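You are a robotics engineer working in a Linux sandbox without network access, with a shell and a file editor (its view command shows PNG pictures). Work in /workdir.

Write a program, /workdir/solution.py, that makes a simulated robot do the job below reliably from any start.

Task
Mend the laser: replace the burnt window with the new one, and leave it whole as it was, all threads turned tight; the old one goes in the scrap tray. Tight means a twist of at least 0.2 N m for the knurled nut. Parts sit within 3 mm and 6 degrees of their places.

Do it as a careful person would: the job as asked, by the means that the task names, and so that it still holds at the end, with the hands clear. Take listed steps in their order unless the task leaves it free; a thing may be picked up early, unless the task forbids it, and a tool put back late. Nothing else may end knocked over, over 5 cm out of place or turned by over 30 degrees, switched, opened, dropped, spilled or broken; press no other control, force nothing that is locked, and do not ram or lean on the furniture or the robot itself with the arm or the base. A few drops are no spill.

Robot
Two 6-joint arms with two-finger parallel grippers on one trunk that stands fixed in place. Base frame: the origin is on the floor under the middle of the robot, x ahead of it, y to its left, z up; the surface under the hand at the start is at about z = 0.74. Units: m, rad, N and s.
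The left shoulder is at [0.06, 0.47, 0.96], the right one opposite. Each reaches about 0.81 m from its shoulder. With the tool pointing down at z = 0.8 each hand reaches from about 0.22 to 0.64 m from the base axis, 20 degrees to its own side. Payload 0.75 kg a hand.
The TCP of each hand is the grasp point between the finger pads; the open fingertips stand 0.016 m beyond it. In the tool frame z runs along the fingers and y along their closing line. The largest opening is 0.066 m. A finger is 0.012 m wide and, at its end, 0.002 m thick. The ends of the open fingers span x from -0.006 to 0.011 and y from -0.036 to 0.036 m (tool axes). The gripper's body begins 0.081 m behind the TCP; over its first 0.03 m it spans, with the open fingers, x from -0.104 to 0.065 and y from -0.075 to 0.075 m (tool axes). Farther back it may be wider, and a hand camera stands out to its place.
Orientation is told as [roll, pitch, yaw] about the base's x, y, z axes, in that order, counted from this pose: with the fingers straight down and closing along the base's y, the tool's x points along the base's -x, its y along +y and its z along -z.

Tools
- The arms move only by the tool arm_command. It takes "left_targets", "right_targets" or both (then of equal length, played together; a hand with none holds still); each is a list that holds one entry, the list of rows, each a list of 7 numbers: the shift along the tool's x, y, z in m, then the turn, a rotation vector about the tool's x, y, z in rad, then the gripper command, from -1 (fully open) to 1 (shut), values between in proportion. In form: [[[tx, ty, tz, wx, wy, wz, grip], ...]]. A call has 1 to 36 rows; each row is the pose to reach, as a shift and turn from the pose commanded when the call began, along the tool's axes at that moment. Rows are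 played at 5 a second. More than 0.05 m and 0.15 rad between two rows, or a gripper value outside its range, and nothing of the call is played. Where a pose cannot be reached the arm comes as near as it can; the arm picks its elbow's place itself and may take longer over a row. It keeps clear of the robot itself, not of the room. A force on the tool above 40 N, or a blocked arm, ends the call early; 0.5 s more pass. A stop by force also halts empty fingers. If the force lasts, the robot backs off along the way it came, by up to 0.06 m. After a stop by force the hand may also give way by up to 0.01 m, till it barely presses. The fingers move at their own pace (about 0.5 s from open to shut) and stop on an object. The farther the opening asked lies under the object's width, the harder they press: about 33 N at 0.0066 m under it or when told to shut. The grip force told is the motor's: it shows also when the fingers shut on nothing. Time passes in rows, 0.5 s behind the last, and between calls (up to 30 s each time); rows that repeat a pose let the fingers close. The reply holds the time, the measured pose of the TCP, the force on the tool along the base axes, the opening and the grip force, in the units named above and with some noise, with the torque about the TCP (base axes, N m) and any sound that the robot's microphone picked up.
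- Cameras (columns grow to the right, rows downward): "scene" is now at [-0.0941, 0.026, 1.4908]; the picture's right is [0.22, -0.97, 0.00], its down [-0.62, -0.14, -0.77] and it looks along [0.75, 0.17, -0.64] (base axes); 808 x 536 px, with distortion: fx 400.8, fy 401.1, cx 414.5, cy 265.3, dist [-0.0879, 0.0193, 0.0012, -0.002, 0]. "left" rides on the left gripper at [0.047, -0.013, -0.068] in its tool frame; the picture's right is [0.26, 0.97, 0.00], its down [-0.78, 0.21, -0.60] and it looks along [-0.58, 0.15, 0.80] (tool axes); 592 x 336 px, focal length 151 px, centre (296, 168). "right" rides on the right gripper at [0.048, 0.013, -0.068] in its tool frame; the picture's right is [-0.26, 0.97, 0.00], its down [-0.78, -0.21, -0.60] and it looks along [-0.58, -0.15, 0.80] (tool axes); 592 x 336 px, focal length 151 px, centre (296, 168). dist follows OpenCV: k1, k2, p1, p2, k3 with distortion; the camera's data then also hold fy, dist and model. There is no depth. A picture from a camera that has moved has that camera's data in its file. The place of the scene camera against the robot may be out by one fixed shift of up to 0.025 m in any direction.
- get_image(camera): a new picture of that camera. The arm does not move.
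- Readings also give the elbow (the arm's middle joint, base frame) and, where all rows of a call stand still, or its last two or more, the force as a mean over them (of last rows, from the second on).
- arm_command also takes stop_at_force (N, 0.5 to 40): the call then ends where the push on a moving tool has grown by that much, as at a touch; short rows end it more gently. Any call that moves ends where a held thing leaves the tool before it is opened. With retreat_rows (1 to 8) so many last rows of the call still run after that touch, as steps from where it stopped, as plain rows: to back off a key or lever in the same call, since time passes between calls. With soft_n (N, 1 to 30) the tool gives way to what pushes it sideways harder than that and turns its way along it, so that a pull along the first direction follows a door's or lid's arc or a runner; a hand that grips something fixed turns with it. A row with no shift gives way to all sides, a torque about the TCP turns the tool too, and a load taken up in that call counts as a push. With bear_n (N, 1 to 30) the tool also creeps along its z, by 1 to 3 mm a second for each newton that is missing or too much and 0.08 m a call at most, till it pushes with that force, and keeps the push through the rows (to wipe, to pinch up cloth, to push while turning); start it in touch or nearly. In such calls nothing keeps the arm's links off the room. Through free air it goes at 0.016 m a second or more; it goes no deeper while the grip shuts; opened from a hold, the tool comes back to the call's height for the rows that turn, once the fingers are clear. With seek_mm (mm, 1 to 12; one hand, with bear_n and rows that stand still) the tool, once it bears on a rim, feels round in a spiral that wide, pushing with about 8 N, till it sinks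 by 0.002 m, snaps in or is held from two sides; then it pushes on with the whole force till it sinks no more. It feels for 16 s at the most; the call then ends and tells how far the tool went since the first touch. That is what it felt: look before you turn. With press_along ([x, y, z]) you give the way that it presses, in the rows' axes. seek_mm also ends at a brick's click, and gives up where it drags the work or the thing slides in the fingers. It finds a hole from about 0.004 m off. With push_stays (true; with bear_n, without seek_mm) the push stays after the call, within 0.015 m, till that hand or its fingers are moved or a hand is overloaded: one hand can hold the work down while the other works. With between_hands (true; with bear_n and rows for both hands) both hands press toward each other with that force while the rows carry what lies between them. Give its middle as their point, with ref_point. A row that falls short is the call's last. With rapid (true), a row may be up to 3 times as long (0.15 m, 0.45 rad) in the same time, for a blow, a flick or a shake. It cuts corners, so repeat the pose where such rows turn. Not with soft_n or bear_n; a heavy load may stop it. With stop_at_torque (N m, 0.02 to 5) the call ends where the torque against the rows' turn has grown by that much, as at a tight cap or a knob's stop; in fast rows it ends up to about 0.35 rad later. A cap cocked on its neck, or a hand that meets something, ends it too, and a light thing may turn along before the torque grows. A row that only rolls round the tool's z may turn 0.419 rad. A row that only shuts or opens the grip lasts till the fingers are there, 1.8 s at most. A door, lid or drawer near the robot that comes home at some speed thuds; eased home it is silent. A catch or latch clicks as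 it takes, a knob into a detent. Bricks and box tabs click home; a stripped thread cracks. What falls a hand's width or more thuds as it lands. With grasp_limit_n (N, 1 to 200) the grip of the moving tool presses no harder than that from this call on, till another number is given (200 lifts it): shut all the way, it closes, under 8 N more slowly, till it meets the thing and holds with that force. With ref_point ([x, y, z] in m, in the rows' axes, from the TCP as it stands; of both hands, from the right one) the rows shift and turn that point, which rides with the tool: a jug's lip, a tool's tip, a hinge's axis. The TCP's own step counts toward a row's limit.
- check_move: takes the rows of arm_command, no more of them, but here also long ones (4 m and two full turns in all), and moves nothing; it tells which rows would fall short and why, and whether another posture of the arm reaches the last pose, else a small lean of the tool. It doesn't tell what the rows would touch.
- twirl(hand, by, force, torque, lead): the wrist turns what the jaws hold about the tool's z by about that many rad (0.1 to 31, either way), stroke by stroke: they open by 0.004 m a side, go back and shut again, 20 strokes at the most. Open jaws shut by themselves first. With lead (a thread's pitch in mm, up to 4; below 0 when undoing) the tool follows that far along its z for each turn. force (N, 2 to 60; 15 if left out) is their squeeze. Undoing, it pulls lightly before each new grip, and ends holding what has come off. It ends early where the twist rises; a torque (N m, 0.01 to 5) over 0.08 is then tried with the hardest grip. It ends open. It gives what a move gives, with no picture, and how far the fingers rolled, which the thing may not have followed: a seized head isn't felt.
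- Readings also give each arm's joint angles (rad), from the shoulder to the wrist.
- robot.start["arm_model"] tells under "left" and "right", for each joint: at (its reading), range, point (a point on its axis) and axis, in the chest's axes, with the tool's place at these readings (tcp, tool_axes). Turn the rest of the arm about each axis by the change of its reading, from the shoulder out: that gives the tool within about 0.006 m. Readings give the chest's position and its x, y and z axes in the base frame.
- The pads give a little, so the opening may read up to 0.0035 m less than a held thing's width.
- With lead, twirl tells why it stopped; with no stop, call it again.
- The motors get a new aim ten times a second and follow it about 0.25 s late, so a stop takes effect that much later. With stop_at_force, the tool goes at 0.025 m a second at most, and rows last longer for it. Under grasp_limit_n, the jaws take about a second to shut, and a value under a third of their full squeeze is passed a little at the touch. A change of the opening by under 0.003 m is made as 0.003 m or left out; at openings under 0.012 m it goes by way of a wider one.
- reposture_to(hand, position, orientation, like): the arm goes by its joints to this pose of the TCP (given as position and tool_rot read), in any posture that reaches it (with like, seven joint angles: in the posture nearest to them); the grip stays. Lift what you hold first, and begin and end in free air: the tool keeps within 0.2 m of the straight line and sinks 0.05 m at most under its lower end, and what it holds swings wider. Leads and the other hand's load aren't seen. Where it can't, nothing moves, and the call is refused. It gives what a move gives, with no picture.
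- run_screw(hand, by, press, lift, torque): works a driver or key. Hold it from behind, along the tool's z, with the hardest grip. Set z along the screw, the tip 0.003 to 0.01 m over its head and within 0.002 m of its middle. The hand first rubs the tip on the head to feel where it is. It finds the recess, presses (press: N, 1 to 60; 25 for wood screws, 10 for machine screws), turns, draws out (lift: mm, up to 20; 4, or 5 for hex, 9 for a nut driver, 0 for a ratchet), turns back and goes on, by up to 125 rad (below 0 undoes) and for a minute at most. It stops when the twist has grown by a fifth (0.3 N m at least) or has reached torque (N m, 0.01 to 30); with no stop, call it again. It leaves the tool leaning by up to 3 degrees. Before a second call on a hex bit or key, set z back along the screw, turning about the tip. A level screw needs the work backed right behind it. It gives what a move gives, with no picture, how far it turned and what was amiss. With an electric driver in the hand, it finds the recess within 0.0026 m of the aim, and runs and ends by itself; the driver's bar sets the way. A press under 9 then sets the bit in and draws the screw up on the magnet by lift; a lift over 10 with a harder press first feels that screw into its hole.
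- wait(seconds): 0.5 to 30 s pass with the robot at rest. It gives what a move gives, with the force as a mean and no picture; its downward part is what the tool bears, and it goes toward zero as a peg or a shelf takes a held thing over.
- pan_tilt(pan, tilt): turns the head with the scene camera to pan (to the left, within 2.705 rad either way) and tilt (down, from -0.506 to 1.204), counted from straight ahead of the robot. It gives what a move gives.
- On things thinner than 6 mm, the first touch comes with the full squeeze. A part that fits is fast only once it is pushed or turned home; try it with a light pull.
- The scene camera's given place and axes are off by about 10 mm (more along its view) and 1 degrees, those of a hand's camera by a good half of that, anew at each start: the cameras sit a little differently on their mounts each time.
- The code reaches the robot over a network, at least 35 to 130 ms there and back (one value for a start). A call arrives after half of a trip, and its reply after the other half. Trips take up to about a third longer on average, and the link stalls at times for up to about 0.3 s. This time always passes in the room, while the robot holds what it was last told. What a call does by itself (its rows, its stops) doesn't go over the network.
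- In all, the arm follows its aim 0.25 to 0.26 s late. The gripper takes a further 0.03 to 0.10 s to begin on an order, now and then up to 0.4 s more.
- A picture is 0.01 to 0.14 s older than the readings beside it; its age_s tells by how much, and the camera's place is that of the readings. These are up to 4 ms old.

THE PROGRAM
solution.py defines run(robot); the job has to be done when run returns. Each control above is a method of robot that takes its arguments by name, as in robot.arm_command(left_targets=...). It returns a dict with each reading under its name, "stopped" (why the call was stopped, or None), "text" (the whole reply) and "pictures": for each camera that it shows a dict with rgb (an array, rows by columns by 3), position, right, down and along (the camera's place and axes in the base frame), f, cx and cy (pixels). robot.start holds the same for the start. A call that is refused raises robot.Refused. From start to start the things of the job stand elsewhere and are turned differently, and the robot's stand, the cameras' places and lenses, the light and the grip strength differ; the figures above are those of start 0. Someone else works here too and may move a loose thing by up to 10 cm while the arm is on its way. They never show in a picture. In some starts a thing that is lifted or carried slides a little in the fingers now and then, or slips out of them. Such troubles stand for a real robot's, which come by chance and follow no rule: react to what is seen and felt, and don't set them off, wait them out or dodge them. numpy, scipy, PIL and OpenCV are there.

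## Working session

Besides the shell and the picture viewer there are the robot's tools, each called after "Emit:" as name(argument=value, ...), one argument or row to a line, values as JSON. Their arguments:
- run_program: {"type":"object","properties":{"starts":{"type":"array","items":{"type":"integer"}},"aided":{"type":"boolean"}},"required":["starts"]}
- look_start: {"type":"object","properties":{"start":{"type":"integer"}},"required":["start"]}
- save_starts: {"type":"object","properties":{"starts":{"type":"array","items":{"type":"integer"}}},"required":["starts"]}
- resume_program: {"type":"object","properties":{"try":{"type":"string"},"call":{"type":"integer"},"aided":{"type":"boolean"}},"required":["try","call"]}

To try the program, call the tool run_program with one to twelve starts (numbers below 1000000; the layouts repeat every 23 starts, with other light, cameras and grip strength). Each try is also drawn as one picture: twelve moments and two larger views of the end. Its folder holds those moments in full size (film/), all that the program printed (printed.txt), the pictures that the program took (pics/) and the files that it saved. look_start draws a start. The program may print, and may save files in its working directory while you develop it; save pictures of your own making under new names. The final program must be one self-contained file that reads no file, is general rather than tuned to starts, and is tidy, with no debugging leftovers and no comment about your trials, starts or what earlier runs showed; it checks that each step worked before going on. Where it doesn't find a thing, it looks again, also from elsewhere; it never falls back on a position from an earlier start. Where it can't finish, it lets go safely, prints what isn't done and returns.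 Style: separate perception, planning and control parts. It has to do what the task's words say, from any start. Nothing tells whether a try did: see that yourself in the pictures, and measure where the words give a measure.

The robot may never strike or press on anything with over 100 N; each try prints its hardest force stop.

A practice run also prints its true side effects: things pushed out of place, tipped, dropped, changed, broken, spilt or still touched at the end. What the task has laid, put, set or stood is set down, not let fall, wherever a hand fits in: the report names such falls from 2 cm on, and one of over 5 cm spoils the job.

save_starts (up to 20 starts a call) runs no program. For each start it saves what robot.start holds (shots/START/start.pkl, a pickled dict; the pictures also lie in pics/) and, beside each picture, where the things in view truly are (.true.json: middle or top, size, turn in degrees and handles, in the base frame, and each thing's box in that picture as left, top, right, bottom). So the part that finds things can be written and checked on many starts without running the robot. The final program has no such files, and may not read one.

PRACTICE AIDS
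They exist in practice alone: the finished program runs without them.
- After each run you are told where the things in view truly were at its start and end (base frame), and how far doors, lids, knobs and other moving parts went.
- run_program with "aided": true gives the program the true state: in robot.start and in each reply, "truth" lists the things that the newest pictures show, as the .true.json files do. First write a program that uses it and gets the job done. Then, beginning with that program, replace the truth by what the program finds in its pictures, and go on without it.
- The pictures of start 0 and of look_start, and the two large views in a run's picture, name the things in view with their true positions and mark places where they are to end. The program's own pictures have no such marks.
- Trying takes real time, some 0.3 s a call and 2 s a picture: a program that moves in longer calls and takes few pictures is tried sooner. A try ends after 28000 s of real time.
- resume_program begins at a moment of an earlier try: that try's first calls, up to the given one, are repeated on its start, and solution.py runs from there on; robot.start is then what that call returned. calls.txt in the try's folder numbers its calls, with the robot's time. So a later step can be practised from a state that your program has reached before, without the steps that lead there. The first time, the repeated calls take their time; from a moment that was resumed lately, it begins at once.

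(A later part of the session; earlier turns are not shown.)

```bash
cd /workdir; cat dev/src/c_view.py dev/src/d_survey.py
```

```text
# ======================================================================
# Perception: fitting shapes to the edges in a picture
# ======================================================================

def camera_pose(picture):
    return pose(picture["position"], nearest_turn(np.array([picture["right"], picture["down"], picture["along"]]).T))


class View:
    """One picture, the pose of its camera and the things known to block its sight."""

    def __init__(self, picture, camera, screens=()):
        self.rgb = np.asarray(picture["rgb"])
        self.camera, self.screens = camera, list(screens)
        self.focal = np.array([picture["f"], picture.get("fy", picture["f"])], float)
        self.centre = np.array([picture["cx"], picture["cy"]]) - 0.5
        self.warp = np.array(picture.get("dist", np.zeros(5)), float)
        self.size = np.array(self.rgb.shape[1::-1])
        level = max(np.percentile(self.rgb[::4, ::4].mean(axis=2), 80), 30.0)
        light = self.rgb.astype(np.float32) / np.float32(level)
        r, _, b = cv2.split(cv2.GaussianBlur(light, (0, 0), 1.0))
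        # Edges are looked for in the three colours and in the hue, which parts steel from shadow.
        self.tone = np.dstack([cv2.GaussianBlur(np.sqrt(0.6 * light + 0.01), (0, 0), 0.6), 1.5 * (b - r) / (b + r + 0.25)])
        self._ridges = None

    def correct(self, motion):
        """Moves the camera, and the screens that ride with it."""
        self.camera = motion @ self.camera
        self.screens = [(shape, motion @ T) for shape, T in self.screens]

    def pixels(self, points):
        """Where points of the camera frame show."""
        flat = points[..., :2] / np.maximum(points[..., 2:], 1e-4)
        if self.warp.any():
            k1, k2, p1, p2, k3 = self.warp
            x, y = np.clip(flat[..., 0], -3, 3), np.clip(flat[..., 1], -3, 3)
            r2 = x * x + y * y
            swell = 1 + r2 * (k1 + r2 * (k2 + r2 * k3))
            flat = np.stack([x * swell + 2 * p1 * x * y + p2 * (r2 + 2 * x * x),
                             y * swell + p1 * (r2 + 2 * y * y) + 2 * p2 * x * y], -1)
        return flat * self.focal + self.centre

    def project(self, points):
        return self.pixels(carry(inverse(self.camera), points))

    def normals(self, points, tangents):
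        run = self.pixels(points + 1e-5 * tangents) - self.pixels(points)
        run /= np.linalg.norm(run, axis=-1, keepdims=True) + 1e-15
        return np.stack([-run[..., 1], run[..., 0]], -1)

    def shows(self, points, screens=()):
        """Which points are in the picture and behind nothing."""
        local = carry(inverse(self.camera), points)
        at = self.pixels(local)
        clear = (local[:, 2] > 0.01) & (at > 3).all(axis=1) & (at < self.size - 4).all(axis=1)
        clear[clear] = ~hidden(self.screens + list(screens), self.camera[:3, 3], points[clear])
        return clear

    def marks(self, things):
        """The edge points of (shape, pose) pairs that can be seen, with their tangents."""
        points, tangents = [], []
        for shape, T in things:
            eye = carry(inverse(T), self.camera[:3, 3])
            for edge in (edge for solid in shape for edge in solid.marks(eye)):
                points.append(carry(T, edge[0]))
                tangents.append(edge[1] @ T[:3, :3].T)
        points, tangents = np.vstack(points), np.vstack(tangents)
        clear = self.shows(points, things)
        return points[clear], tangents[clear]

    def edges_across(self, at, normals, reach, rising=False):
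        """Offsets and strengths of the edges along each normal; rising keeps dark-to-light ones."""
        steps = np.arange(-reach - 0.5, reach + 0.6, 0.5)
        along = np.c_[-normals[:, 1], normals[:, 0]]
        profile = 0
        for side in (-1, 0, 1):
            grid = (at[:, None] + steps[:, None] * normals[:, None] + side * along[:, None]).astype(np.float32)
            profile = profile + cv2.remap(self.tone, grid[..., 0], grid[..., 1], cv2.INTER_LINEAR,
                                          borderMode=cv2.BORDER_REPLICATE)
        slope = (profile[:, 2:] - profile[:, :-2]) / 3
        slope = slope[..., :3].mean(axis=2) if rising else np.linalg.norm(slope, axis=2)
        before, peak, after = slope[:, :-2], slope[:, 1:-1], slope[:, 2:]
        found = (peak > before) & (peak >= after) & (peak > 0.015)
        offset = steps[2:-2] + 0.25 * (before - after) / np.minimum(before - 2 * peak + after, -1e-9)
        return np.where(found, offset, 1e3), np.where(found, np.minimum(peak / 0.06, 1), 0)

    def ridges(self):
        """Blurred edge strength for eight directions of the normal."""
        if self._ridges is None:
            dx, dy = (cv2.Sobel(self.tone, cv2.CV_32F, *order, scale=1 / 8) for order in ((1, 0), (0, 1)))
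            xx, xy, yy = (dx * dx).sum(axis=2), (dx * dy).sum(axis=2), (dy * dy).sum(axis=2)
            strength = np.clip((np.sqrt(xx + yy) - 0.012) / 0.04, 0, 1)
            angle = np.arctan2(2 * xy, xx - yy) / 2
            self._ridges = np.array([cv2.GaussianBlur(strength * np.cos(angle - k * np.pi / 8) ** 16, (0, 0), 2.0)
                                     for k in range(8)])
        return self._ridges


class Fit:
    """Slides a rigid group of things until its edges lie on those of a view.

    The group turns about and shifts along the axes of pivot; doubt holds the
    standard deviations of those three turns and three shifts. Afterwards
    motion is the correction found, score the share of marks that met an edge
    and count the number of marks in sight.
    """

    NOISE_PX = 2.0

    def __init__(self, view, things, pivot, doubt, tries=4):
        self.view, self.things, self.pivot = view, things, pivot
        self.doubt = np.array(doubt, float)
        self.motion, self.score, self.count = np.eye(4), 0.0, 0
        self.spread = self.doubt
        trials = [self._refine(start, (2.5, 1.8, 1.2)) for start in self._starts(tries)]
        trials = [trial for trial in trials if trial]
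        best = trials and self._refine(max(trials, key=self._merit)[0], (1.2, 0.9, 0.8))
        if best:
            self.change, self.score, self.count, self.spread = best
            self.motion = self._motion(self.change)

    def _motion(self, change):
        return self.pivot @ pose(change[3:], turn(change[:3])) @ inverse(self.pivot)

    def _merit(self, trial):
        return trial[1] - 0.004 * ((trial[0] / self.doubt) ** 2).sum()

    def _marks(self, change):
        motion = self._motion(change)
        return self.view.marks([(shape, motion @ T) for shape, T in self.things])

    def _starts(self, tries):
        """The prior guess, and the best distinct ones of many guesses around it."""
        starts = [np.zeros(6)]
        points, tangents = self._marks(starts[0])
        if tries < 2 or len(points) < 12:
            return starts
        view, dice = self.view, np.random.default_rng(1)
        few = dice.permutation(len(points))[:160]
        to_camera = inverse(view.camera)
        normals = view.normals(carry(to_camera, points[few]), tangents[few] @ to_camera[:3, :3].T)
        layer = np.round(np.arctan2(normals[:, 1], normals[:, 0]) * 8 / np.pi).astype(int) % 8
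        local = carry(inverse(self.pivot), points[few])
        guesses = dice.normal(size=(400 * tries, 6)) * self.doubt * 1.2
        for narrowing in (0.35, 0.15, 0):
            moved = local @ turn(guesses[:, :3]).transpose(0, 2, 1) + guesses[:, None, 3:]
            at = view.pixels(carry(to_camera @ self.pivot, moved))
            cell = np.clip(np.round(at), 0, view.size - 1).astype(int)
            merit = view.ridges()[layer, cell[..., 1], cell[..., 0]].mean(axis=1)
            order = np.argsort(0.001 * ((guesses / self.doubt) ** 2).sum(axis=1) - merit)
            if narrowing:
                kept = guesses[order[:10 * tries]]
                spawn = np.repeat(kept, 20, axis=0)
                guesses = np.vstack([kept, spawn + dice.normal(size=spawn.shape) * self.doubt * narrowing])
        chosen = []
        for i in order[:40 * tries]:
            if len(chosen) < tries and all(np.linalg.norm(at[i] - at[j], axis=1).mean() > 2.5 for j in chosen):
                chosen.append(i)
        return starts + list(guesses[chosen])

    def _edges(self, at, normals, reach):
        return self.view.edges_across(at, normals, reach)

    def _refine(self, change, widths):
        view, to_camera = self.view, inverse(self.view.camera)
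        axes = to_camera[:3, :3] @ self.pivot[:3, :3]
        prior = np.diag(self.doubt ** -2.0)
        for width in widths:
            points, tangents = self._marks(change)
            if len(points) < 12:
                return None
            points = carry(to_camera, points)
            normals = view.normals(points, tangents @ to_camera[:3, :3].T)
            offset, strength = self._edges(view.pixels(points), normals, np.ceil(2.5 * width + 1))
            depth = points[:, 2:]
            pull = view.focal[0] / depth * np.c_[normals, -(normals * points[:, :2]).sum(axis=1)[:, None] / depth]
            lever = points - carry(to_camera @ self.pivot, change[3:])
            slopes = np.c_[np.cross(lever, pull) @ axes, pull @ axes]
            step = np.zeros(6)
            for _ in range(4):
                miss = offset - (slopes @ step)[:, None]
                vote = strength * np.exp(-0.5 * (miss / width) ** 2)
                total = vote.sum(axis=1)
                weighted = slopes.T * (total / (total + 0.2) / self.NOISE_PX ** 2)
                stiffness = weighted @ slopes + prior
                mean_miss = (vote * miss).sum(axis=1) / (total + 1e-9)
                step += np.linalg.solve(stiffness, weighted @ mean_miss - prior @ (change + step))
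            change = change + step
        return change, vote.max(axis=1).mean(), len(points), np.sqrt(np.diag(np.linalg.inv(stiffness)))


class FingerFit(Fit):
    """Fits the outline of the dark fingers, with the tool frame as the world."""

    NOISE_PX = 1.0

    def __init__(self, view, opening, doubt):
        self.outline = finger_marks(opening)
        super().__init__(view, [], view.camera, doubt, tries=6)

    def _marks(self, change):
        motion = self._motion(change)
        points, tangents = carry(motion, self.outline[0]), self.outline[1] @ motion[:3, :3].T
        clear = self.view.shows(points)
        return points[clear], tangents[clear]

    def _edges(self, at, normals, reach):
        return self.view.edges_across(at, normals, reach, rising=True)


# ======================================================================
# Perception: finding things by their colour, and the cameras on the hands
# ======================================================================

class Overview:
    """A view laid out on a level grid, its colours taken relative to the table's."""

    STEP = 3 * MM
    CORNER = np.array([0.15, -0.6])
    CELLS = np.stack(np.meshgrid(np.arange(190), np.arange(420), indexing="ij"), -1) * STEP + CORNER
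    RIM = 11 * MM

    def __init__(self, view):
        self.view = view
        self.logs = np.log(cv2.GaussianBlur(view.rgb.astype(np.float32), (0, 0), 0.6) + 8)
        self.table = np.zeros(3, np.float32)
        colours, seen = self.layer(0)
        lit = seen & (abs(self.CELLS - (0.42, 0)) < (0.2, 0.5)).all(axis=2) & (colours[..., 2] > np.log(45))
        if lit.any():
            self.table = np.median(colours[lit], axis=0)

    def sample(self, points):
        """Redness, blueness and brightness at rows of points, and which are in sight."""
        at = self.view.project(points).astype(np.float32)
        r, g, b = cv2.split(cv2.remap(self.logs, at[..., 0], at[..., 1], cv2.INTER_LINEAR))
        seen = self.view.shows(points.reshape(-1, 3)).reshape(r.shape)
        return np.dstack([r - g, b - g, (r + g + b) / 3]) - self.table, seen

    def layer(self, height):
        return self.sample(np.dstack([self.CELLS, np.full(self.CELLS.shape[:2], TABLE_Z + height)]))

    def bare_table(self):
        """Which cells show nothing but the table."""
        colours, seen = self.layer(0)
        return seen & bare(cv2.blur(colours, (3, 3)))

    def patch(self, T, half, height):
        """The colours seen on a level patch of a thing."""
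        points = grid(np.linspace(-half[0], half[0], 9), np.linspace(-half[1], half[1], 15), [height])
        colours, seen = self.sample(carry(T, points)[None])
        return colours[seen]

    def shows(self, kind, T):
        """Whether the colour of that kind shows at a pose."""
        colours = self.patch(T, np.array(kind.half) * 0.7, kind.level)
        return len(colours) > 10 and kind.colour(colours).mean() > 0.4

    def is_clear(self, T):
        """Whether the glass of a window is pale, not sooty."""
        colours = self.patch(T, (6 * MM, 6 * MM), WINDOW.height)
        return len(colours) > 10 and np.median(colours[:, 2]) > -0.35

    def search(self, kind, height=0.0, count=4):
        """The poses at which a patch of that kind's colour and outline stands out, the best first."""
        colours, seen = self.layer(height + kind.level)
        match, seen = (kind.colour(colours) * seen).astype(np.float32), seen.astype(np.float32)
        spill = min(kind.level, kind.height - kind.level)
        reach = int(np.hypot(*np.add(kind.half, spill + self.RIM)) / self.STEP)
        around = np.stack(np.mgrid[-reach:reach + 1, -reach:reach + 1], -1) * self.STEP
        yaws = [0.0] if kind is NUT else np.arange(-90, 90, 5) * DEG
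        merits = []
        for yaw in yaws:
            local = around @ turn(UP * yaw)[:2, :2]
            beyond = np.linalg.norm(local, axis=2) - NUT_RADIUS if kind is NUT else (abs(local) - kind.half).max(axis=2)
            inner = ramp(beyond, self.STEP / 2, -self.STEP / 2)
            rim = ramp(beyond, 0, 2 * spill) * (beyond < spill + self.RIM)
            means = []
            for mask, least in ((inner, 0.6), (rim, 0.5)):
                mask = (mask / mask.sum()).astype(np.float32)
                means.append(cv2.filter2D(match, -1, mask) / np.maximum(cv2.filter2D(seen, -1, mask), least))
            merits.append(means[0] - 1.5 * means[1])
        merit, best_yaw = np.max(merits, axis=0), np.argmax(merits, axis=0)
        found = []
        while len(found) < count and merit.max() > 0.4:
            cell = np.unravel_index(merit.argmax(), merit.shape)
            found.append(level_pose((*self.CELLS[cell], TABLE_Z + height), yaws[best_yaw[cell]]))
            merit[np.linalg.norm(self.CELLS - self.CELLS[cell], axis=2) < kind.half[1] + self.RIM] = 0
        return found


def fit_thing(view, shape, T, doubt, tries=4, least=0.55):
    """The pose of a thing that is expected at T, or None if it does not show there."""
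    fit = Fit(view, [(shape, T)], T, doubt, tries)
    return fit.motion @ T if fit.score > least and fit.count >= 20 else None


def fit_loose(view, kind, T, doubt, tries):
    """How well a loose part shows near T, and its pose; the axes of doubt are level ones."""
    fit = Fit(view, [(kind.shape, T)], level_pose(carry(T, UP * kind.level), yaw_of(T)), doubt, tries)
    return fit.score * (fit.count >= 20), fit.motion @ T


def attitudes(kind):
    """The ways in which a part may have come to rest."""
    if kind is NUT:
        on_side = [level_pose((0, 0, 0), yaw) @ resting(NUT, (np.pi / 2, 0, 0)) for yaw in np.arange(0, 360, 30) * DEG]
        return [resting(NUT, (0, 0, 0)), resting(NUT, (np.pi, 0, 0))] + on_side
    return [resting(kind, spin) for spin in ((0, 0, 0), (0, 0.35, 0), (0, -0.35, 0), (0.2, 0, 0), (-0.2, 0, 0),
                                             (0, 0.75, 0), (0, -0.75, 0), (0.55, 0, 0), (-0.55, 0, 0))]


def fit_fallen(view, kind, guess):
    """The pose of a part that has come to rest anyhow near a level guess, or None."""
    overview = Overview(view)
    near = [T for T in overview.search(kind, guess[2, 3] - TABLE_Z) if apart(T, guess) < 0.045]
    guess = min(near, key=lambda T: apart(T, guess), default=guess)
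    doubt = [0.03, 0.03, 0.15, 4 * MM, 4 * MM, 3 * MM] if kind is NUT else [0.09, 0.15, 0.08, 7 * MM, 7 * MM, 7 * MM]
    fits = [fit_loose(view, kind, guess @ attitude, doubt, 3 if kind is NUT else 6) for attitude in attitudes(kind)]
    score, found = max(((score * overview.shows(kind, T), T) for score, T in fits), key=lambda fit: fit[0])
    return found if score > 0.55 else None


def suspects(view, part, others, heights):
    """Level poses at which a view shows what may be a part, and whether it plainly lies so.

    others are the things known to be elsewhere; the part is looked for at each of the heights.
    """
    view.screens += swollen(others, 4 * MM)
    overview, kind, found = Overview(view), part.kind, []
    for height in heights:
        for guess in overview.search(kind, height):
            score, T = fit_loose(view, kind, guess, [0.03, 0.04, 0.08, 6 * MM, 6 * MM, 3 * MM], 6)
            plain = kind is not NUT and score > 0.6 and tilt_of(T) < 0.12 and not height
            if kind is WINDOW and plain and overview.is_clear(T) != part.clean:
                plain = False
            found.append((level_pose((*T[:2, 3], TABLE_Z), yaw_of(T)) if plain else guess, plain))
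    return found


class Scout:
    """The scene camera, set right by the laser."""

    def __init__(self, robot):
        self.robot, self.error = robot, np.eye(4)

    def view(self):
        picture = self.robot.get_image(camera="scene")["pictures"]["scene"]
        return View(picture, self.error @ camera_pose(picture))

    def find_laser(self, things, seat):
        """The pose of the whole laser, given in its own frame with the seat of its nozzle."""
        for pan in (0.0, 0.3, -0.3):
            self.robot.pan_tilt(pan=pan, tilt=0.82)
            view = self.view()
            for guess in Overview(view).search(NOZZLE, seat[2, 3]):
                guess = guess @ inverse(seat)
                fit = Fit(view, [(shape, guess @ T) for shape, T in things], guess,
                          [0.01, 0.01, 0.06, 10 * MM, 7 * MM, 10 * MM], 6)
                if fit.score > 0.58:
                    seen = fit.motion @ guess
                    laser = level_pose((*seen[:2, 3], TABLE_Z), yaw_of(seen))
                    self.error = laser @ inverse(seen) @ self.error
                    return laser
        raise Trouble("the laser is not in sight")


class Eye:
    """The camera on a hand. Its fingers tell how it is mounted, the laser where the hand truly is."""

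    def __init__(self, robot, arm):
        self.robot, self.arm, self.mount = robot, arm, None

    def _picture(self):
        return self.robot.get_image(camera=self.arm.side)["pictures"][self.arm.side]

    def calibrate(self):
        picture = self._picture()
        view = View(picture, inverse(self.arm.reading) @ camera_pose(picture))
        fit = FingerFit(view, self.arm.opening, [0.006] * 3 + [4 * MM, 4 * MM, 10 * MM])
        if fit.score > 0.75:
            self.mount = inverse(fit.motion) @ view.camera
        return self.mount is not None

    def view(self):
        tool = self.arm.tool
        return View(self._picture(), tool @ self.mount, [(finger_shape(max(self.arm.opening, 0)), tool)])

    def sight(self, view, things, angle, distance, tries=3):
        """Corrects the arm's pose by things whose places are known; tells whether they showed."""
        tool = self.arm.tool
        fit = Fit(view, things, pose(tool[:3, 3]), [angle] * 3 + [distance] * 3, tries)
        if fit.score < 0.55 or fit.count < 15:
            return False
        self.arm.believe(inverse(fit.motion) @ tool)
        view.correct(inverse(fit.motion))
        return True
```

```bash
cd /workdir; cat dev/src/e_chain.py dev/src/e_plan.py
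```

```text
# ======================================================================
# Planning: what an arm can reach
# ======================================================================

BASE, SHOULDER, ELBOW, ROLL = 0, 1, 2, 5
HAND_LENGTH = 0.1997
FULL_OPENING = 66 * MM


def hand_pose(place, yaw, lean=(0, 0, 0)):
    return pose(place, turn(lean) @ turn(UP * yaw) @ TOOL_DOWN)


def heading(T):
    """Splits a tool's orientation into its yaw and its lean."""
    axis = np.cross(UP, -T[:3, 2])
    lean = unit(axis) * np.arctan2(np.linalg.norm(axis), -T[2, 2])
    return yaw_of(turn(-lean) @ T[:3, :3] @ TOOL_DOWN), lean


def wrist_of(T):
    return T[:3, 3] - HAND_LENGTH * T[:3, 2]


def shares(steps):
    """How much of a move of so many steps is done after each row, easing in and out."""
    speeds = np.ones(int(steps) + 1)
    if steps > 2:
        speeds = np.r_[0.25, 0.5, 0.75, speeds[2:], 0.65, 0.3]
    return np.cumsum(speeds) / speeds.sum()


class Chain:
    """The six turning joints of one arm, as the robot describes them."""

    JOINTS = [0, 1, 3, 4, 5, 6]
    REACH = 0.603

    def __init__(self, start, side):
        model = start["arm_model"][side]
        chest = pose(start["chest position"], np.array(start["chest axes"]).T)
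        self.rest = np.array(model["at"])[self.JOINTS]
        self.range = np.array(model["range"])[self.JOINTS]
        self.points = carry(chest, np.array(model["point"])[self.JOINTS])
        self.axes = np.array([unit(chest[:3, :3] @ model["axis"][j]) for j in self.JOINTS])
        self.home = chest @ pose(model["tcp"], nearest_turn(np.array(model["tool_axes"]).T))
        self.shoulder, self.sign = self.points[SHOULDER], 1 if side == "left" else -1

    def tool(self, angles):
        """The tool's pose, and how it shifts and turns with each joint."""
        T, axes, points = np.eye(4), [], []
        for axis, point, spin in zip(self.axes, self.points, turn(self.axes * (angles - self.rest)[:, None])):
            axes.append(T[:3, :3] @ axis)
            points.append(carry(T, point))
            T = T @ pose(point - spin @ point, spin)
        T = T @ self.home
        return T, np.vstack([np.cross(axes, T[:3, 3] - np.array(points)).T, np.array(axes).T])

    def solve(self, goal, angles):
        """The joint angles for a pose, in the posture of the given ones."""
        for _ in range(40):
            T, rates = self.tool(angles)
            miss = np.concatenate(gap(T, goal))
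            if abs(miss).max() < 1e-5:
                break
            step = np.linalg.solve(rates.T @ rates + 1e-6 * np.eye(6), rates.T @ miss)
            angles = angles + step / max(1, abs(step).max() / 0.25)
            angles[ELBOW] = max(angles[ELBOW], 0.3)
        return angles

    def with_shoulder(self, angles, shoulder):
        """The same place of the tool from another shoulder angle, at the cost of a slight tilt."""
        rates = self.tool(angles)[1] * np.array([1, 1, 1, 0.02, 0.02, 0.02])[:, None]
        change = shoulder - angles[SHOULDER]
        others = np.linalg.lstsq(np.delete(rates, SHOULDER, axis=1), -rates[:, SHOULDER] * change, rcond=None)[0]
        return angles + np.insert(others, SHOULDER, change)

    def arc(self, angles, shoulder, elbow):
        """Poses along a turn of shoulder and elbow, with the hand's orientation kept."""
        start = self.tool(angles)[0]
        change = np.array([0, shoulder, elbow, 0, 0, 0])
        return [shifted(start, wrist_of(self.tool(angles + share * change)[0]) - wrist_of(start))
                for share in shares(max(abs(shoulder) / 0.035, abs(elbow) / 0.07))]

    def tuck(self, T, by):
        """Poses that swing the hand toward the shoulder about the wrist."""
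        axis = unit(np.cross(UP, wrist_of(T) - self.shoulder))
        about = pose(wrist_of(T))
        return [about @ pose(axes=turn(axis * by * share)) @ inverse(about) @ T for share in shares(by / 0.1)]

    def radius(self, T):
        return np.linalg.norm((T[:3, 3] - self.shoulder)[:2])

    def stretch(self, T):
        return np.linalg.norm(wrist_of(T) - self.shoulder)

    def bearing(self, T):
        away = wrist_of(T) - self.shoulder
        return np.arctan2(-self.sign * away[1], away[0])

    def roll(self, T):
        return wrap(self.bearing(T) + self.sign * heading(T)[0])

    def within_reach(self, T, stretch=REACH):
        """Leans a pose about its TCP until the wrist can be there."""
        for _ in range(6):
            excess = self.stretch(T) - stretch
            if excess < 1e-5:
                break
            axis = np.cross(T[:3, 2], unit(wrist_of(T) - self.shoulder))
            T = pose(T[:3, 3], turn(axis * excess / HAND_LENGTH / max(axis @ axis, 0.2)) @ T[:3, :3])
        return T

    def reaches(self, T, stretch=0.59):
        """Whether a pose leaves every joint some room."""
        if not 0.2 < self.stretch(T) < stretch or abs(self.roll(T)) > 2.85:
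            return False
        angles = self.solve(T, np.array([self.bearing(T), 0.6, 1.2, 0.0, 1.3, self.roll(T)]))
        room = np.minimum(angles - self.range[:, 0], self.range[:, 1] - angles)
        return bool((room > (0.1, 0.04, 0.1, 0.1, 0.1, 0.12)).all())

    def path(self, start, goal, pace):
        """Poses along the straight way, turning as the roll joint allows."""
        (yaw0, lean0), (yaw1, lean1) = heading(start), heading(goal)
        swing = wrap(yaw1 - yaw0)
        needed = self.sign * (self.roll(goal) - self.roll(start) - self.bearing(goal) + self.bearing(start))
        swing += 2 * np.pi * np.round((needed - swing) / (2 * np.pi))
        shift = goal[:3, 3] - start[:3, 3]
        steps = max(np.linalg.norm(shift) / pace, abs(swing) / 0.125, np.linalg.norm(lean1 - lean0) / 0.1)
        return [hand_pose(start[:3, 3] + s * shift, yaw0 + s * swing, lean0 + s * (lean1 - lean0))
                for s in shares(steps)]


# ======================================================================
# Planning: what lies where, how to grip it and where to put it
# ======================================================================

# The tool's pose as seen from the middle of the pads' hold on a nut.
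FROM_PADS = pose((0, 0, -9 * MM))
NUT_PADS = NUT.tips + FINGERTIP[2] + FROM_PADS[2, 3]


def plate_grip(kind, way, lean=0.25, cant=0.0, along=0.0):
    """The tool's pose on a plate, gripped across; way +1 leans the wrist toward the plate's +y."""
    return hand_pose((0, along, kind.tips), way * np.pi / 2, (-way * lean, cant, 0)) @ pose(-FINGERTIP)


def nut_grips(P, easy):
    """Grips on the head of a nut that lies at P, with their costs; easy is the yaw that suits the arm."""
    on_side = abs(P[2, 2]) < 0.7
    yaws = np.arctan2(P[1, 2], P[0, 2]) + np.array([0, np.pi]) if on_side else easy + np.arange(-3, 3.1, 0.5)
    for yaw, lean in grid(yaws, np.arange(-10, 11) * 0.09):
        T = level_pose(carry(P, UP * NUT_PADS), yaw) @ hand_pose((0, 0, 0), 0, (0, lean, 0)) @ FROM_PADS
        T = shifted(T, UP * max(lowest(NUT, P) + 3 * MM - carry(T, FINGER[:2])[:, 2].min(), 0))
        grip = inverse(P) @ T
        yield abs(wrap(yaw - easy)) + 20 * slant(grip), grip


def plate_grips(kind, easy):
    """Grips on a plate, with their costs; easy is the way that suits the arm."""
    alongs = (0, 0.018, -0.018, 0.034, -0.034) if kind is not NOZZLE else (0, 0.012, -0.012)
    for way, lean, cant, along in grid((1, -1), (0.25, 0.1, 0.4, 0.55, 0, -0.15, -0.3, -0.45),
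                                       (0, 0.1, -0.1, 0.16, -0.16), alongs):
        cost = abs(lean - 0.25) + 5 * abs(cant) + 12 * abs(along) + 0.2 * (way != easy)
        yield cost, plate_grip(kind, way, lean, cant, along)


def slant(grip):
    """The angle between a hand and the upright axis of the part that it grips."""
    return np.arccos(np.clip(-grip[2, 2], -1, 1))


def squared(hold):
    """A part's pose in the tool frame once the pads have centred it, with its x along their closing line."""
    x, z = np.array([0, np.copysign(1, hold[1, 0]), 0]), unit(hold[:3, 2] * (1, 0, 1))
    return pose(hold[:3, 3] * (1, 0, 1), np.c_[x, np.cross(z, x), z])


def stroke_pose(arm, place, way):
    """The tool's pose on a nut whose underside is at place, ready for a half turn; way +1 is clockwise.

    Where the arm cannot hold the hand upright, it leans about the pads.
    """
    pads = place + UP * NUT_PADS
    yaw = way * np.pi / 2 - arm.chain.sign * arm.chain.bearing(hand_pose(pads, 0))
    T = hand_pose(pads, yaw) @ FROM_PADS
    for _ in range(3):
        T = pose(pads, arm.as_true(arm.chain.within_reach(arm.as_read(T), 0.597))[:3, :3]) @ FROM_PADS
    return T


class Part:
    """A loose thing: pose is where it was last seen; it may be seated on the studs or parked on the table."""

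    def __init__(self, name, kind, seat=(0, 0, 0), seated=False, clean=False):
        self.name, self.kind, self.seat, self.seated, self.clean = name, kind, pose(seat), seated, clean
        self.pose, self.parked, self.half_turns = None, False, 0
        self.half = np.add(kind.half, (0, 11 * MM if kind is BLOCK else 0))
        self.bulk = TRAY_WALLS if kind is TRAY else [Box(*self.half, 0, kind.height)]


class Bench:
    """What is known of the things on the table."""

    NEAREST = 0.3
    # Where the body of a gripper may be: off the robot, the walls, the leaflet and the table.
    AIRSPACE = np.array([(0.185, -0.545, TABLE_Z + 0.016), (0.66, 0.545, 2)])
    # How much wider than a part the fingers open, and how far they keep from other things.
    ROOMY, CRAMPED = (16 * MM, 8 * MM), (9 * MM, 1.5 * MM)
    PRESS_OPENING = 62 * MM

    def __init__(self):
        self.tray = Part("scrap tray", TRAY)
        self.new = Part("new window", WINDOW, (0, 0, BODY_TOP), clean=True)
        self.burnt = Part("burnt window", WINDOW, (0, 0, BODY_TOP), seated=True)
        self.block = Part("air jet block", BLOCK, (0, 0, 93 * MM), seated=True)
        self.nozzle = Part("nozzle", NOZZLE, (0, 0, 107.8 * MM), seated=True)
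        self.nuts = [Part("left nut", NUT, (0, STUD_Y, 115 * MM), seated=True),
                     Part("right nut", NUT, (0, -STUD_Y, 115 * MM), seated=True)]
        self.parts = [self.tray, self.new, self.burnt, self.block, self.nozzle, *self.nuts]
        self.bare = None
        self.place_laser(np.eye(4))

    def place_laser(self, laser):
        self.laser = laser
        for part in self.parts:
            if part.seated:
                part.pose = self.seat(part)

    def seat(self, part):
        return self.laser @ part.seat

    def seat_for(self, part, grip, arm):
        """The seat of a plate, turned end for end if the wrist would else lie on the far side."""
        return min((self.seat(part), self.seat(part) @ HALF_TURN), key=lambda P: arm.chain.stretch(P @ grip))

    @property
    def top(self):
        return TABLE_Z + (LASER_TOP if self.nozzle.seated else STUD_TOP)

    @property
    def plates(self):
        """The plates that are on the studs."""
        return [part for part in self.parts if part.seated and part.kind is not NUT]

    @property
    def stack(self):
        """The height of the uppermost face of the laser."""
        return max([BODY_TOP] + [part.seat[2, 3] + thickness(part.kind) for part in self.plates])

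    def _others(self, *parts):
        return [part for part in self.parts if part.pose is not None and part not in parts]

    def laser_things(self, *without):
        return [(BODY, self.laser)] + [(p.kind.shape, p.pose) for p in self._others(*without) if p.seated]

    def things(self, *without):
        return [(BODY, self.laser)] + [(p.bulk, p.pose) for p in self._others(*without)]

    def solids(self, *without):
        return [(BODY_BULK, self.laser)] + [(p.bulk, p.pose) for p in self._others(*without)]

    def in_tray(self, part):
        return part.pose is not None and all(abs(carry(inverse(self.tray.pose), part.pose[:3, 3])[:2]) < (0.04, 0.06))

    def hand_fits(self, arm, part, T, opening, margin):
        """Whether a hand can come to T along its own axis, touching nothing but the part."""
        if not arm.reaches(T, stretch=0.588):
            return False
        palm = carry(T, PALM)
        read = carry(arm.as_read(T), PALM)
        if read[:, 0].min() < self.AIRSPACE[0, 0] or (palm[:, 1:] < self.AIRSPACE[0, 1:]).any() or (palm > self.AIRSPACE[1]).any():
            return False
        points = np.vstack([carry(T, finger_points(opening)), palm])
        return clearance(self.solids(part), np.vstack([points - back * T[:3, 2] for back in (0, 0.04, 0.08)])) > margin

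    def opening(self, arm, part, P, grip, fits=(ROOMY, CRAMPED)):
        """How far the fingers open for a grip on a part that lies at P; None where they have no room."""
        T, floor = P @ grip, min(TABLE_Z, lowest(part.kind, P))
        for slack, margin in fits:
            opening = part.kind.width + slack
            if carry(T, finger_points(opening))[:, 2].min() > floor and self.hand_fits(arm, part, T, opening, margin):
                return opening
        return None

    def grips(self, arm, part, P, suits=lambda grip: True, fits=(ROOMY, CRAMPED)):
        """The tool's possible poses in the frame of a part that lies at P, the easiest first."""
        sign = arm.chain.sign
        options = nut_grips(P, sign * np.pi / 2) if part.kind is NUT else plate_grips(part.kind, sign * np.sign(P[1, 1]))
        options = [grip for _, grip in sorted(options, key=lambda option: option[0]) if suits(grip)]
        return (grip for fit in fits for grip in options if self.opening(arm, part, P, grip, [fit]))

    def hovers(self, arm, part, P, heights):
        """Poses from which a hand's camera has a free sight of a place, the nearest first."""
        target, inward = P[:3, 3] + UP * 0.012, unit(np.cross(UP, arm.chain.shoulder - P[:3, 3]))
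        leans = (np.zeros(3), 0.3 * inward, 0.6 * inward, (0, 0.35, 0), (0, 0.35, 0) + 0.3 * inward)
        easy = arm.chain.sign * np.pi / 2
        yaws = easy + np.array([0, 1, -1, 2, -2, 3]) if part.kind is NUT else \
            sorted(yaw_of(P) + np.pi / 2 * np.array([1, -1, 0.5, -0.5, 0, 2]), key=lambda yaw: -abs(np.sin(yaw - yaw_of(P))).round(1) + 0.1 * abs(wrap(yaw - easy)))
        for height, yaw in grid(heights, yaws):
            for lean in leans:
                T = backed(hand_pose(target, yaw, lean), height)
                if self.hand_fits(arm, part, T, FULL_OPENING, 0.015) and not hidden(self.things(part), carry(T, LENS), target[None])[0]:
                    yield T
                    break

    def drags(self, arm, part):
        """Ways to draw a plate aside with the fingertips on its top: the tool's pose and the shift, the shortest first."""
        P, others = part.pose, self.solids(part)
        rim = carry(P, grid(np.linspace(-1, 1, 4) * part.half[0], np.linspace(-1, 1, 9) * part.half[1], [0]))
        rim[:, 2] = np.maximum(rim[:, 2], TABLE_Z) + 5 * MM
        least = min(clearance(others, rim), 3 * MM) - 1.5 * MM
        presses = [P @ hand_pose((0, 0, thickness(part.kind)), yaw, (0, lean, 0)) @ pose(-FINGERTIP)
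                   for lean, yaw in grid((0, 0.3, -0.3, 0.5, -0.5), (0, np.pi))]
        presses = [T for T in presses if self.hand_fits(arm, part, T, self.PRESS_OPENING, 4 * MM)]
        for length, angle in grid((0.04, 0.07, 0.1, 0.14), yaw_of(P) + np.arange(12) * np.pi / 6) if presses else ():
            shift = length * np.array([np.cos(angle), np.sin(angle), 0])
            swept = np.vstack([rim + share * shift for share in np.linspace(0.1, 1, 10)])
            if clearance(others, swept) > least and swept[:, 0].min() > min(rim[:, 0].min(), 0.2) - MM:
                for T in presses:
                    if all(self.hand_fits(arm, part, shifted(T, share * shift), self.PRESS_OPENING, 4 * MM) for share in (0.5, 1)):
                        yield T, shift
                        break

    @staticmethod
    def suits_laser(part, grip):
        """Whether a part that is held so can be put on the studs."""
        if part.kind is NUT:
            return slant(grip) < 0.1
        lean = (grip[:3, :3].T @ -UP)[:2]
        return -0.45 < lean[0] < -0.15 and abs(lean[1]) < 0.08 and abs(grip[1, 3]) < 0.018

    def _room(self, part, reserved):
        """For each cell of an Overview, how far the bare table reaches around it."""
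        free = self.bare.copy()
        for half, T in [(BASE_HALF, self.laser)] + [(p.half, p.pose) for p in self._others(part)] + reserved:
            free &= (abs((Overview.CELLS - T[:2, 3]) @ T[:2, :2]) > half).any(axis=2)
        return cv2.distanceTransform(free.astype(np.uint8), cv2.DIST_L2, 5) * Overview.STEP

    def spots(self, arm, part, grip, reserved, shared=False, attitude=np.eye(4)):
        """Poses on the bare table at which an arm can put a part down in an attitude, the best first.

        Shared ones lie between the arms. The others keep to the arm's own side,
        to leave the middle free.
        """
        room = self._room(part, reserved)
        places = grid(np.arange(self.NEAREST, self.laser[0, 3] + 0.02, 0.01), np.arange(-0.45, 0.455, 0.01))
        own, other = (np.linalg.norm(places * (1, side) - arm.chain.shoulder[:2], axis=1) for side in (1, -1))
        cost = 4 * np.maximum(own - 0.5, 0) + 4 * np.maximum(0.34 - own, 0)
        if shared:
            cost += 3 * np.maximum(other - 0.5, 0)
        else:
            cost += np.maximum(0.66 - other, 0) + 0.3 * np.linalg.norm(places - self.laser[:2, 3], axis=1)
        outline = grid(np.linspace(-1, 1, 3), np.linspace(-1, 1, 7)) * part.half
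        easy = arm.chain.sign * np.pi / 2 - heading(attitude @ grip)[0]
        options = []
        for swing in np.arange(-3, 5) * np.pi / 4:
            covered = places[:, None] + outline @ turn(UP * (easy + swing))[:2, :2].T
            least = room[tuple(np.round((covered - Overview.CORNER) / Overview.STEP).astype(int).T)].min(axis=0)
            total = cost + 0.12 * abs(swing) - 6 * np.minimum(least, 0.042)
            usable = (least > 0.022) & (own < (0.53 if part.kind is NOZZLE else 0.62))
            options += [(total[i], i, easy + swing) for i in np.flatnonzero(usable)]
        options.sort()
        for _, i, yaw in options[:300] + options[300::11]:
            spot = level_pose((*places[i], TABLE_Z), yaw) @ attitude
            if self.hand_fits(arm, part, spot @ grip, part.kind.width + self.ROOMY[0], self.ROOMY[1]):
                yield spot
```

```bash
cd /workdir; cat dev/src/f_arm.py dev/src/h_job.py
```

```text
# ======================================================================
# Control: one arm
# ======================================================================

# How fast each joint's lead is learnt: in free air, on the studs, against a stop.
FREE = np.array([0.5, 0.7, 0.35, 0.4, 0.35, 0.4])
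GUIDED = np.array([0.0, 0.7, 0.3, 0.0, 0.0, 0.0])
BLOCKED = np.zeros(6)


def grip_for(opening):
    return float(np.clip(1 - 2 * opening / FULL_OPENING, -1, 1))


class Arm:
    """Moves a hand to true poses in spite of soft, sticking joints.

    The motors' readings differ from the truth by twist and offset, which
    sightings keep up to date. A joint is ordered past its aim by the sag it has
    shown and, when it has to move, by its play as well. The shoulder can only
    move in jumps, so it stays put while the other joints do the fine work.
    """

    STAY, EASY_ELBOW = 0.011, 1.15
    SAG_PER_KG = np.array([0, -0.03, -0.015, 0, 0, 0])
    PLAY = np.array([0.0015, 0.022, 0.003, 0.003, 0.003, 0.006])
    SMALLEST = np.array([0.0006, 0.003, 0.002, 0.002, 0.002, 0.003])

    def __init__(self, robot, side):
        self.robot, self.side, self.chain = robot, side, Chain(robot.start, side)
        self.twist, self.offset = np.eye(3), np.zeros(3)
        self.grip, self.mass = -1.0, 0.0
        self.sag, self.play = np.array([0, -0.022, 0, 0, 0, 0]), self.PLAY.copy()
        self._note(robot.start)
        self.order, self.aim = self.angles, self.angles

    def _note(self, reply):
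        def value(name):
            return np.array(reply[f"{self.side}_{name}"], float)
        self.reading = pose(value("position"), Rotation.from_euler("xyz", value("tool_rot")).as_matrix() @ TOOL_DOWN)
        self.angles = self.chain.solve(self.reading, value("joint angles")[Chain.JOINTS])
        self.opening, self.force = float(value("width")), value("wrist_force")
        self.torque = value("wrist_torque")

    def anchor(self):
        """Makes the commanded pose a known one."""
        self._note(self.robot.reposture_to(
            hand=self.side, position=self.reading[:3, 3].tolist(),
            orientation=Rotation.from_matrix(self.reading[:3, :3] @ TOOL_DOWN).as_euler("xyz").tolist(),
            like=np.insert(self.order, 2, 0.0).tolist()))

    # ---- readings and truth

    @property
    def tool(self):
        return self.as_true(self.reading)

    @property
    def aimed(self):
        return self.as_true(self.chain.tool(self.aim)[0])

    @property
    def twisting(self):
        """The clockwise torque that the hand puts on what it holds."""
        return -float(self.torque @ self.reading[:3, 2])

    def as_true(self, T):
        return pose(T[:3, 3] + self.offset, self.twist @ T[:3, :3])

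    def as_read(self, T):
        return pose(T[:3, 3] - self.offset, self.twist.T @ T[:3, :3])

    def believe(self, tool):
        """Takes tool as the true pose at the present readings."""
        self.twist = tool[:3, :3] @ self.reading[:3, :3].T
        self.offset = tool[:3, 3] - self.reading[:3, 3]

    def reaches(self, T, **limits):
        return self.chain.reaches(self.as_read(T), **limits)

    # ---- joint orders

    def _play(self, orders, grips, **options):
        """Sends joint orders as rows of allowed length; tells whether all were played."""
        rows, last = [], self.order
        for order, grip in zip(orders, grips):
            order = np.clip(order, self.chain.range[:, 0] + 0.005, self.chain.range[:, 1] - 0.005)
            shift, spin = gap(self.chain.tool(last)[0], self.chain.tool(order)[0])
            only_roll = not (order - last)[:ROLL].any()
            count = 1 + int(max(np.linalg.norm(shift) / 0.045, np.linalg.norm(spin) / (0.41 if only_roll else 0.145),
                                abs(order - last)[SHOULDER] / 0.07, abs(order - last)[ELBOW] / 0.1))
            rows += [(last + (order - last) * (i + 1) / count, grip) for i in range(count)]
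            last = order
        while rows:
            count = next((i for i, row in enumerate(rows[:36]) if abs(row[0] - self.order).sum() > 4.5), 36)
            batch, rows = rows[:count], rows[count:]
            back = inverse(self.chain.tool(self.order)[0])
            steps = [(back @ self.chain.tool(order)[0], grip) for order, grip in batch]
            targets = [[float(v) for v in (*T[:3, 3], *turn_of(T[:3, :3]), grip)] for T, grip in steps]
            reply = self.robot.arm_command(**{f"{self.side}_targets": [targets]}, **options)
            self._note(reply)
            self.order, self.grip = batch[-1]
            if reply["stopped"] or "out of reach" in reply["text"]:
                self.order = self.aim = self.angles
                if "left the tool" in (reply["stopped"] or ""):
                    raise Slipped("it slipped out of the fingers")
                if "stop_at_torque" not in options or "torque" not in (reply["stopped"] or ""):
                    raise Blocked(f"the {self.side} arm did not get through")
                return False
        return True

    def _follow(self, poses, learn, stay):
        aims = [self.aim]
        for T in poses:
            aims.append(self.chain.solve(self.chain.within_reach(T), aims[-1]))
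        aims, before = np.array(aims[1:]), self.angles
        sinking = aims[:, SHOULDER] - before[SHOULDER]
        if sinking.max() < stay and -sinking.min() < (0.06 if self._strained() else stay):
            aims = np.array([self.chain.with_shoulder(aim, before[SHOULDER]) for aim in aims])
        orders, reached, ways = [], before, np.zeros(6)
        for aim in aims:
            moves = abs(aim - reached) > self.SMALLEST
            ways, reached = np.where(moves, np.sign(aim - reached), ways), np.where(moves, aim, reached)
            orders.append(aim + self.sag + ways * self.play)
        slack = (orders[0] - aims[0] + before - self.order)[SHOULDER]
        if abs(slack) > 0.015:
            orders.insert(0, self.order + slack * np.eye(6)[SHOULDER])
        if ways[SHOULDER]:
            orders += [orders[-1], orders[-1], orders[-1] - ways * self.play * np.eye(6)[SHOULDER]]
        self._play(orders, [self.grip] * len(orders))
        self.aim = aims[-1]
        trail = learn * np.clip(self.aim - self.angles, -0.02, 0.02)
        trail[SHOULDER] *= abs(ways[SHOULDER])
        self.sag = np.clip(self.sag + trail * (1 - 0.25 * abs(ways)), -0.08, 0.05)
        self.play = np.clip(self.play + 0.25 * trail * ways, 0.7 * self.PLAY, 1.4 * self.PLAY)

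    def _strained(self):
        """Whether the load is too far out for the shoulder to raise it."""
        return self.mass > 0.35 and self.chain.radius(self.reading) > 0.57

    def _draw_in(self, goal):
        """Shortens a long reach by one joint at a time.

        If the shoulder rises while the nearly straight elbow bends, their
        friction reads as a force that stops the arm.
        """
        aim = self.chain.solve(self.chain.within_reach(goal), self.aim)
        bend = min(aim[ELBOW], self.EASY_ELBOW) - self.aim[ELBOW]
        rise = self.angles[SHOULDER] - aim[SHOULDER]
        if self._strained():
            if rise < 0.06:
                return
            self._follow(self.chain.tuck(self.chain.tool(self.aim)[0], 0.5), BLOCKED, 0.06)
        count = 1 + int(bend / 0.2)
        for part in [bend / count] * count if bend > 0.05 and rise > 2 * self.STAY else ():
            spare = min(0.15 * part, max(self.aim[ELBOW] - 0.45, 0))
            self._follow(self.chain.arc(self.aim, -0.52 * part, -spare), FREE, 0)
            self._follow(self.chain.arc(self.aim, 0, part + spare), BLOCKED, 3 * self.STAY)

    # ---- moves

    def glide(self, goal, pace=0.03, learn=FREE, stay=STAY):
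        """Goes straight to a true pose; the shoulder stays if it would turn by less than stay."""
        if learn is FREE:
            self._draw_in(self.as_read(goal))
        start = self.chain.tool(self.aim)[0]
        self._follow(self.chain.path(start, self.as_read(goal), pace), learn, stay)

    def settle(self, goal, near=1.0 * MM, height=1.5 * MM, level=1.4 * DEG, rounds=8):
        """Repeats the aim until the readings show the hand there."""
        goal = self.as_true(self.chain.within_reach(self.as_read(goal)))
        for left in range(rounds, -1, -1):
            shift, spin = gap(self.tool, goal)
            if np.linalg.norm(shift[:2]) < near and abs(shift[2]) < height and np.linalg.norm(spin) < level:
                return True
            if left:
                self.glide(goal, pace=0.01)
        return False

    def bear(self, mass):
        """Allows for a load of that mass from now on."""
        self.sag = self.sag + (mass - self.mass) * self.SAG_PER_KG
        self.mass = mass

    def open_to(self, opening, **options):
        self._play([self.order] * 2, [grip_for(opening)] * 2, **options)

    def spin(self, by, step=0.4, **options):
        """Rolls the hand about its own axis, clockwise as seen from behind."""
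        count = int(abs(by) / step) + 1
        change = -self.chain.sign * by * np.eye(6)[ROLL]
        self.aim = self.aim + change
        orders = [self.order + change * (i + 1) / count for i in range(count)]
        return self._play(orders, [self.grip] * len(orders), **options)


# ======================================================================
# The job
# ======================================================================

class Job:
    """Takes the steps in their order, and takes one again when it has not worked out."""

    TRIES = 6

    def __init__(self, robot):
        self.robot, self.bench, self.scout = robot, Bench(), Scout(robot)
        self.hands = [Hand(robot, side, self.bench) for side in ("left", "right")]
        bench = self.bench
        self.steps = [("lay the new window ready", self.lay_ready, bench.new)]
        self.steps += [(f"take off the {part.name}", self.take_off, part) for part in (*bench.nuts, bench.nozzle, bench.block)]
        self.steps += [("put the burnt window into the scrap tray", self.scrap, bench.burnt)]
        self.steps += [(f"put on the {part.name}", self.put_on, part) for part in (bench.new, bench.block, bench.nozzle)]
        self.steps += [(f"screw the {nut.name} tight", self.screw_on, nut) for nut in bench.nuts]
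        self.steps += [("leave the burnt window in the scrap tray", self.check_scrap, bench.burnt)]

    def run(self):
        try:
            self.prepare()
            while self.steps:
                self.persist(*self.steps[0][1:])
                self.steps.pop(0)
            print("The laser is mended, and the burnt window lies in the scrap tray.")
        except (Trouble, self.robot.Refused) as trouble:
            print(f"Stopped: {trouble}. Not done: " + "; ".join(step[0] for step in self.steps) + ".")
        for hand in self.hands:
            self.clear_away(hand)

    # ---- knowing where things are

    def prepare(self):
        bench = self.bench
        for hand in self.hands:
            hand.arm.anchor()
            hand.rest()
        bench.place_laser(self.scout.find_laser(bench.laser_things(), bench.nozzle.seat))
        first = self.fitter(bench.nozzle)
        for hand in sorted(self.hands, key=lambda hand: hand is first):
            hand.calibrate()
            self.alone(hand).get_bearings()
        shift = pose((*-first.arm.offset[:2], 0))
        bench.place_laser(shift @ bench.laser)
        self.scout.error = shift @ self.scout.error
        for hand in self.hands:
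            hand.arm.believe(shift @ hand.arm.tool)
        for part in (bench.tray, bench.new):
            self.search(part)

    def survey(self):
        for hand in self.hands:
            hand.rest()
        view = self.scout.view()
        self.bench.bare = Overview(view).bare_table()
        return view

    def views(self):
        """Views of the table: the scene camera's, then those of the empty hands from above."""
        yield self.survey()
        for hand in self.hands:
            for x, y in ((0.36, 0.12), (0.52, 0.16), (0.4, 0.38)) if not hand.load else ():
                self.alone(hand).travel(shifted(hand.lookout(pose((x, hand.sign * y, 0))), UP * 0.06))
                yield hand.eye.view()

    def search(self, part):
        bench = self.bench
        for view in self.views():
            found = find_part(view, part, bench.solids(part, bench.tray))
            if found is not None:
                part.pose = found
                if part is not bench.tray and bench.in_tray(part):
                    part.pose = shifted(found, UP * TRAY_FLOOR)
                return
        raise Trouble(f"the {part.name} is nowhere to be seen")

    # ---- who does what

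    def fitter(self, part):
        """The hand that is nearest to a part's seat."""
        return min(self.hands, key=lambda hand: hand.arm.chain.radius(self.bench.seat(part)) - 0.02 * hand.sign)

    def alone(self, hand):
        for other in self.hands:
            if other is not hand:
                other.rest()
        return hand

    def holder(self, part):
        return next((hand for hand in self.hands if hand.load is part), None)

    def laser_grip(self, hand, part, P):
        """A grip on a part at P with which the hand can also put it on the studs."""
        return next((grip for grip in self.bench.grips(hand.arm, part, P) if self.bench.suits_laser(part, grip)), None)

    def any_grip(self, part):
        """The nearest hand that can get at a loose part, and its grip."""
        hands = sorted(self.hands, key=lambda hand: hand.arm.chain.radius(part.pose))
        return next(((hand, grip) for hand in hands for grip in self.bench.grips(hand.arm, part, part.pose)), None)

    def pick_anyhow(self, part):
        choice = self.any_grip(part)
        if choice is None:
            raise Trouble(f"no hand can get at the {part.name}")
        self.alone(choice[0]).pick(part, choice[1])
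        return choice[0]

    def park(self, hand):
        """Sets a hand's load down where the hand that fits it can take it."""
        bench, part, reserved = self.bench, hand.load, []
        for plate in (plate for plate in (bench.nozzle, bench.block) if plate.seated):
            fitter = self.fitter(plate)
            spots = bench.spots(fitter.arm, plate, plate_grip(plate.kind, fitter.sign), reserved)
            reserved = reserved + [(plate.half, spot) for spot in itertools.islice(spots, 1)]
        fitter = self.fitter(part)
        for kept in (reserved, []):
            for spot in bench.spots(hand.arm, part, inverse(hand.hold), kept, shared=fitter is not hand):
                if self.laser_grip(fitter, part, spot) is not None:
                    return hand.lay(spot)
        raise Trouble(f"there is no room for the {part.name}")

    def fetch(self, part):
        """Gets a loose part into the hand that fits it, by way of the table if need be."""
        fitter, hand = self.fitter(part), self.holder(part)
        if hand is fitter and self.bench.suits_laser(part, inverse(hand.hold)):
            return hand
        if hand or self.laser_grip(fitter, part, part.pose) is None:
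            self.park(hand or self.pick_anyhow(part))
        grip = self.laser_grip(fitter, part, part.pose)
        if grip is None:
            raise Trouble(f"the {part.name} lies awkwardly")
        self.alone(fitter).pick(part, grip)
        return fitter

    # ---- the steps

    def lay_ready(self, part):
        """Moves a part within reach of the hand that fits it, unless the whole laser is in the way."""
        if self.holder(part):
            self.park(self.holder(part))
        elif self.laser_grip(self.fitter(part), part, part.pose) is None and self.any_grip(part):
            self.park(self.pick_anyhow(part))
        self.survey()

    def take_off(self, part):
        if part.seated:
            hand = self.alone(self.fitter(part))
            hand.unscrew(part) if part.kind is NUT else hand.lift_off(part)
        if self.holder(part):
            self.park(self.holder(part))

    def scrap(self, part):
        if part.seated:
            self.alone(self.fitter(part)).lift_off(part)
        if not self.bench.in_tray(part):
            (self.holder(part) or self.pick_anyhow(part)).lay_in_tray()

    def put_on(self, part):
        if not part.seated:
            self.fetch(part).put_on()

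    def screw_on(self, nut):
        if not nut.seated:
            self.fetch(nut).start_nut()
        self.alone(self.fitter(nut)).tighten(nut)

    def check_scrap(self, part):
        if not self.holder(part):
            self.search(self.bench.tray)
            self.search(part)
        self.scrap(part)

    # ---- when a step has not worked out

    def persist(self, step, part):
        troubled = False
        for left in range(self.TRIES, 0, -1):
            try:
                if troubled:
                    self.recover(part)
                return step(part)
            except Trouble as trouble:
                if left == 1:
                    raise
                print(f"The {part.name}: {trouble}; trying again.")
                troubled = True

    def recover(self, part):
        """Gets the hands into free air and finds out where the part is now."""
        bench, hand = self.bench, self.holder(part)
        if hand and hand.holds():
            if apart(hand.arm.tool @ hand.hold, bench.seat(part)) < 0.01 and part.kind is not NUT:
                hand.slide_off()
            part.seated, part.pose = False, None
            if apart(hand.arm.tool, bench.laser) > 0.1:
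                self.search(bench.tray)
            return
        last = hand.arm.tool if hand else part.pose
        for hand in self.hands:
            hand.let_go()
            hand.rise()
        if last is None or apart(last, bench.laser) < 0.1:
            part.seated = self.alone(self.fitter(part)).sees_seated(part)
        if part.seated:
            part.pose = bench.seat(part)
        else:
            part.pose = last
            self.search(bench.tray)
            self.search(part)

    def clear_away(self, hand):
        """Sets down whatever is still held, and takes the hand away."""
        for move in (lambda: hand.holds() and self.park(hand), hand.let_go, hand.rest):
            try:
                move()
            except (Trouble, self.robot.Refused) as trouble:
                print(f"While clearing away: {trouble}.")


def run(robot):
    Job(robot).run()
```

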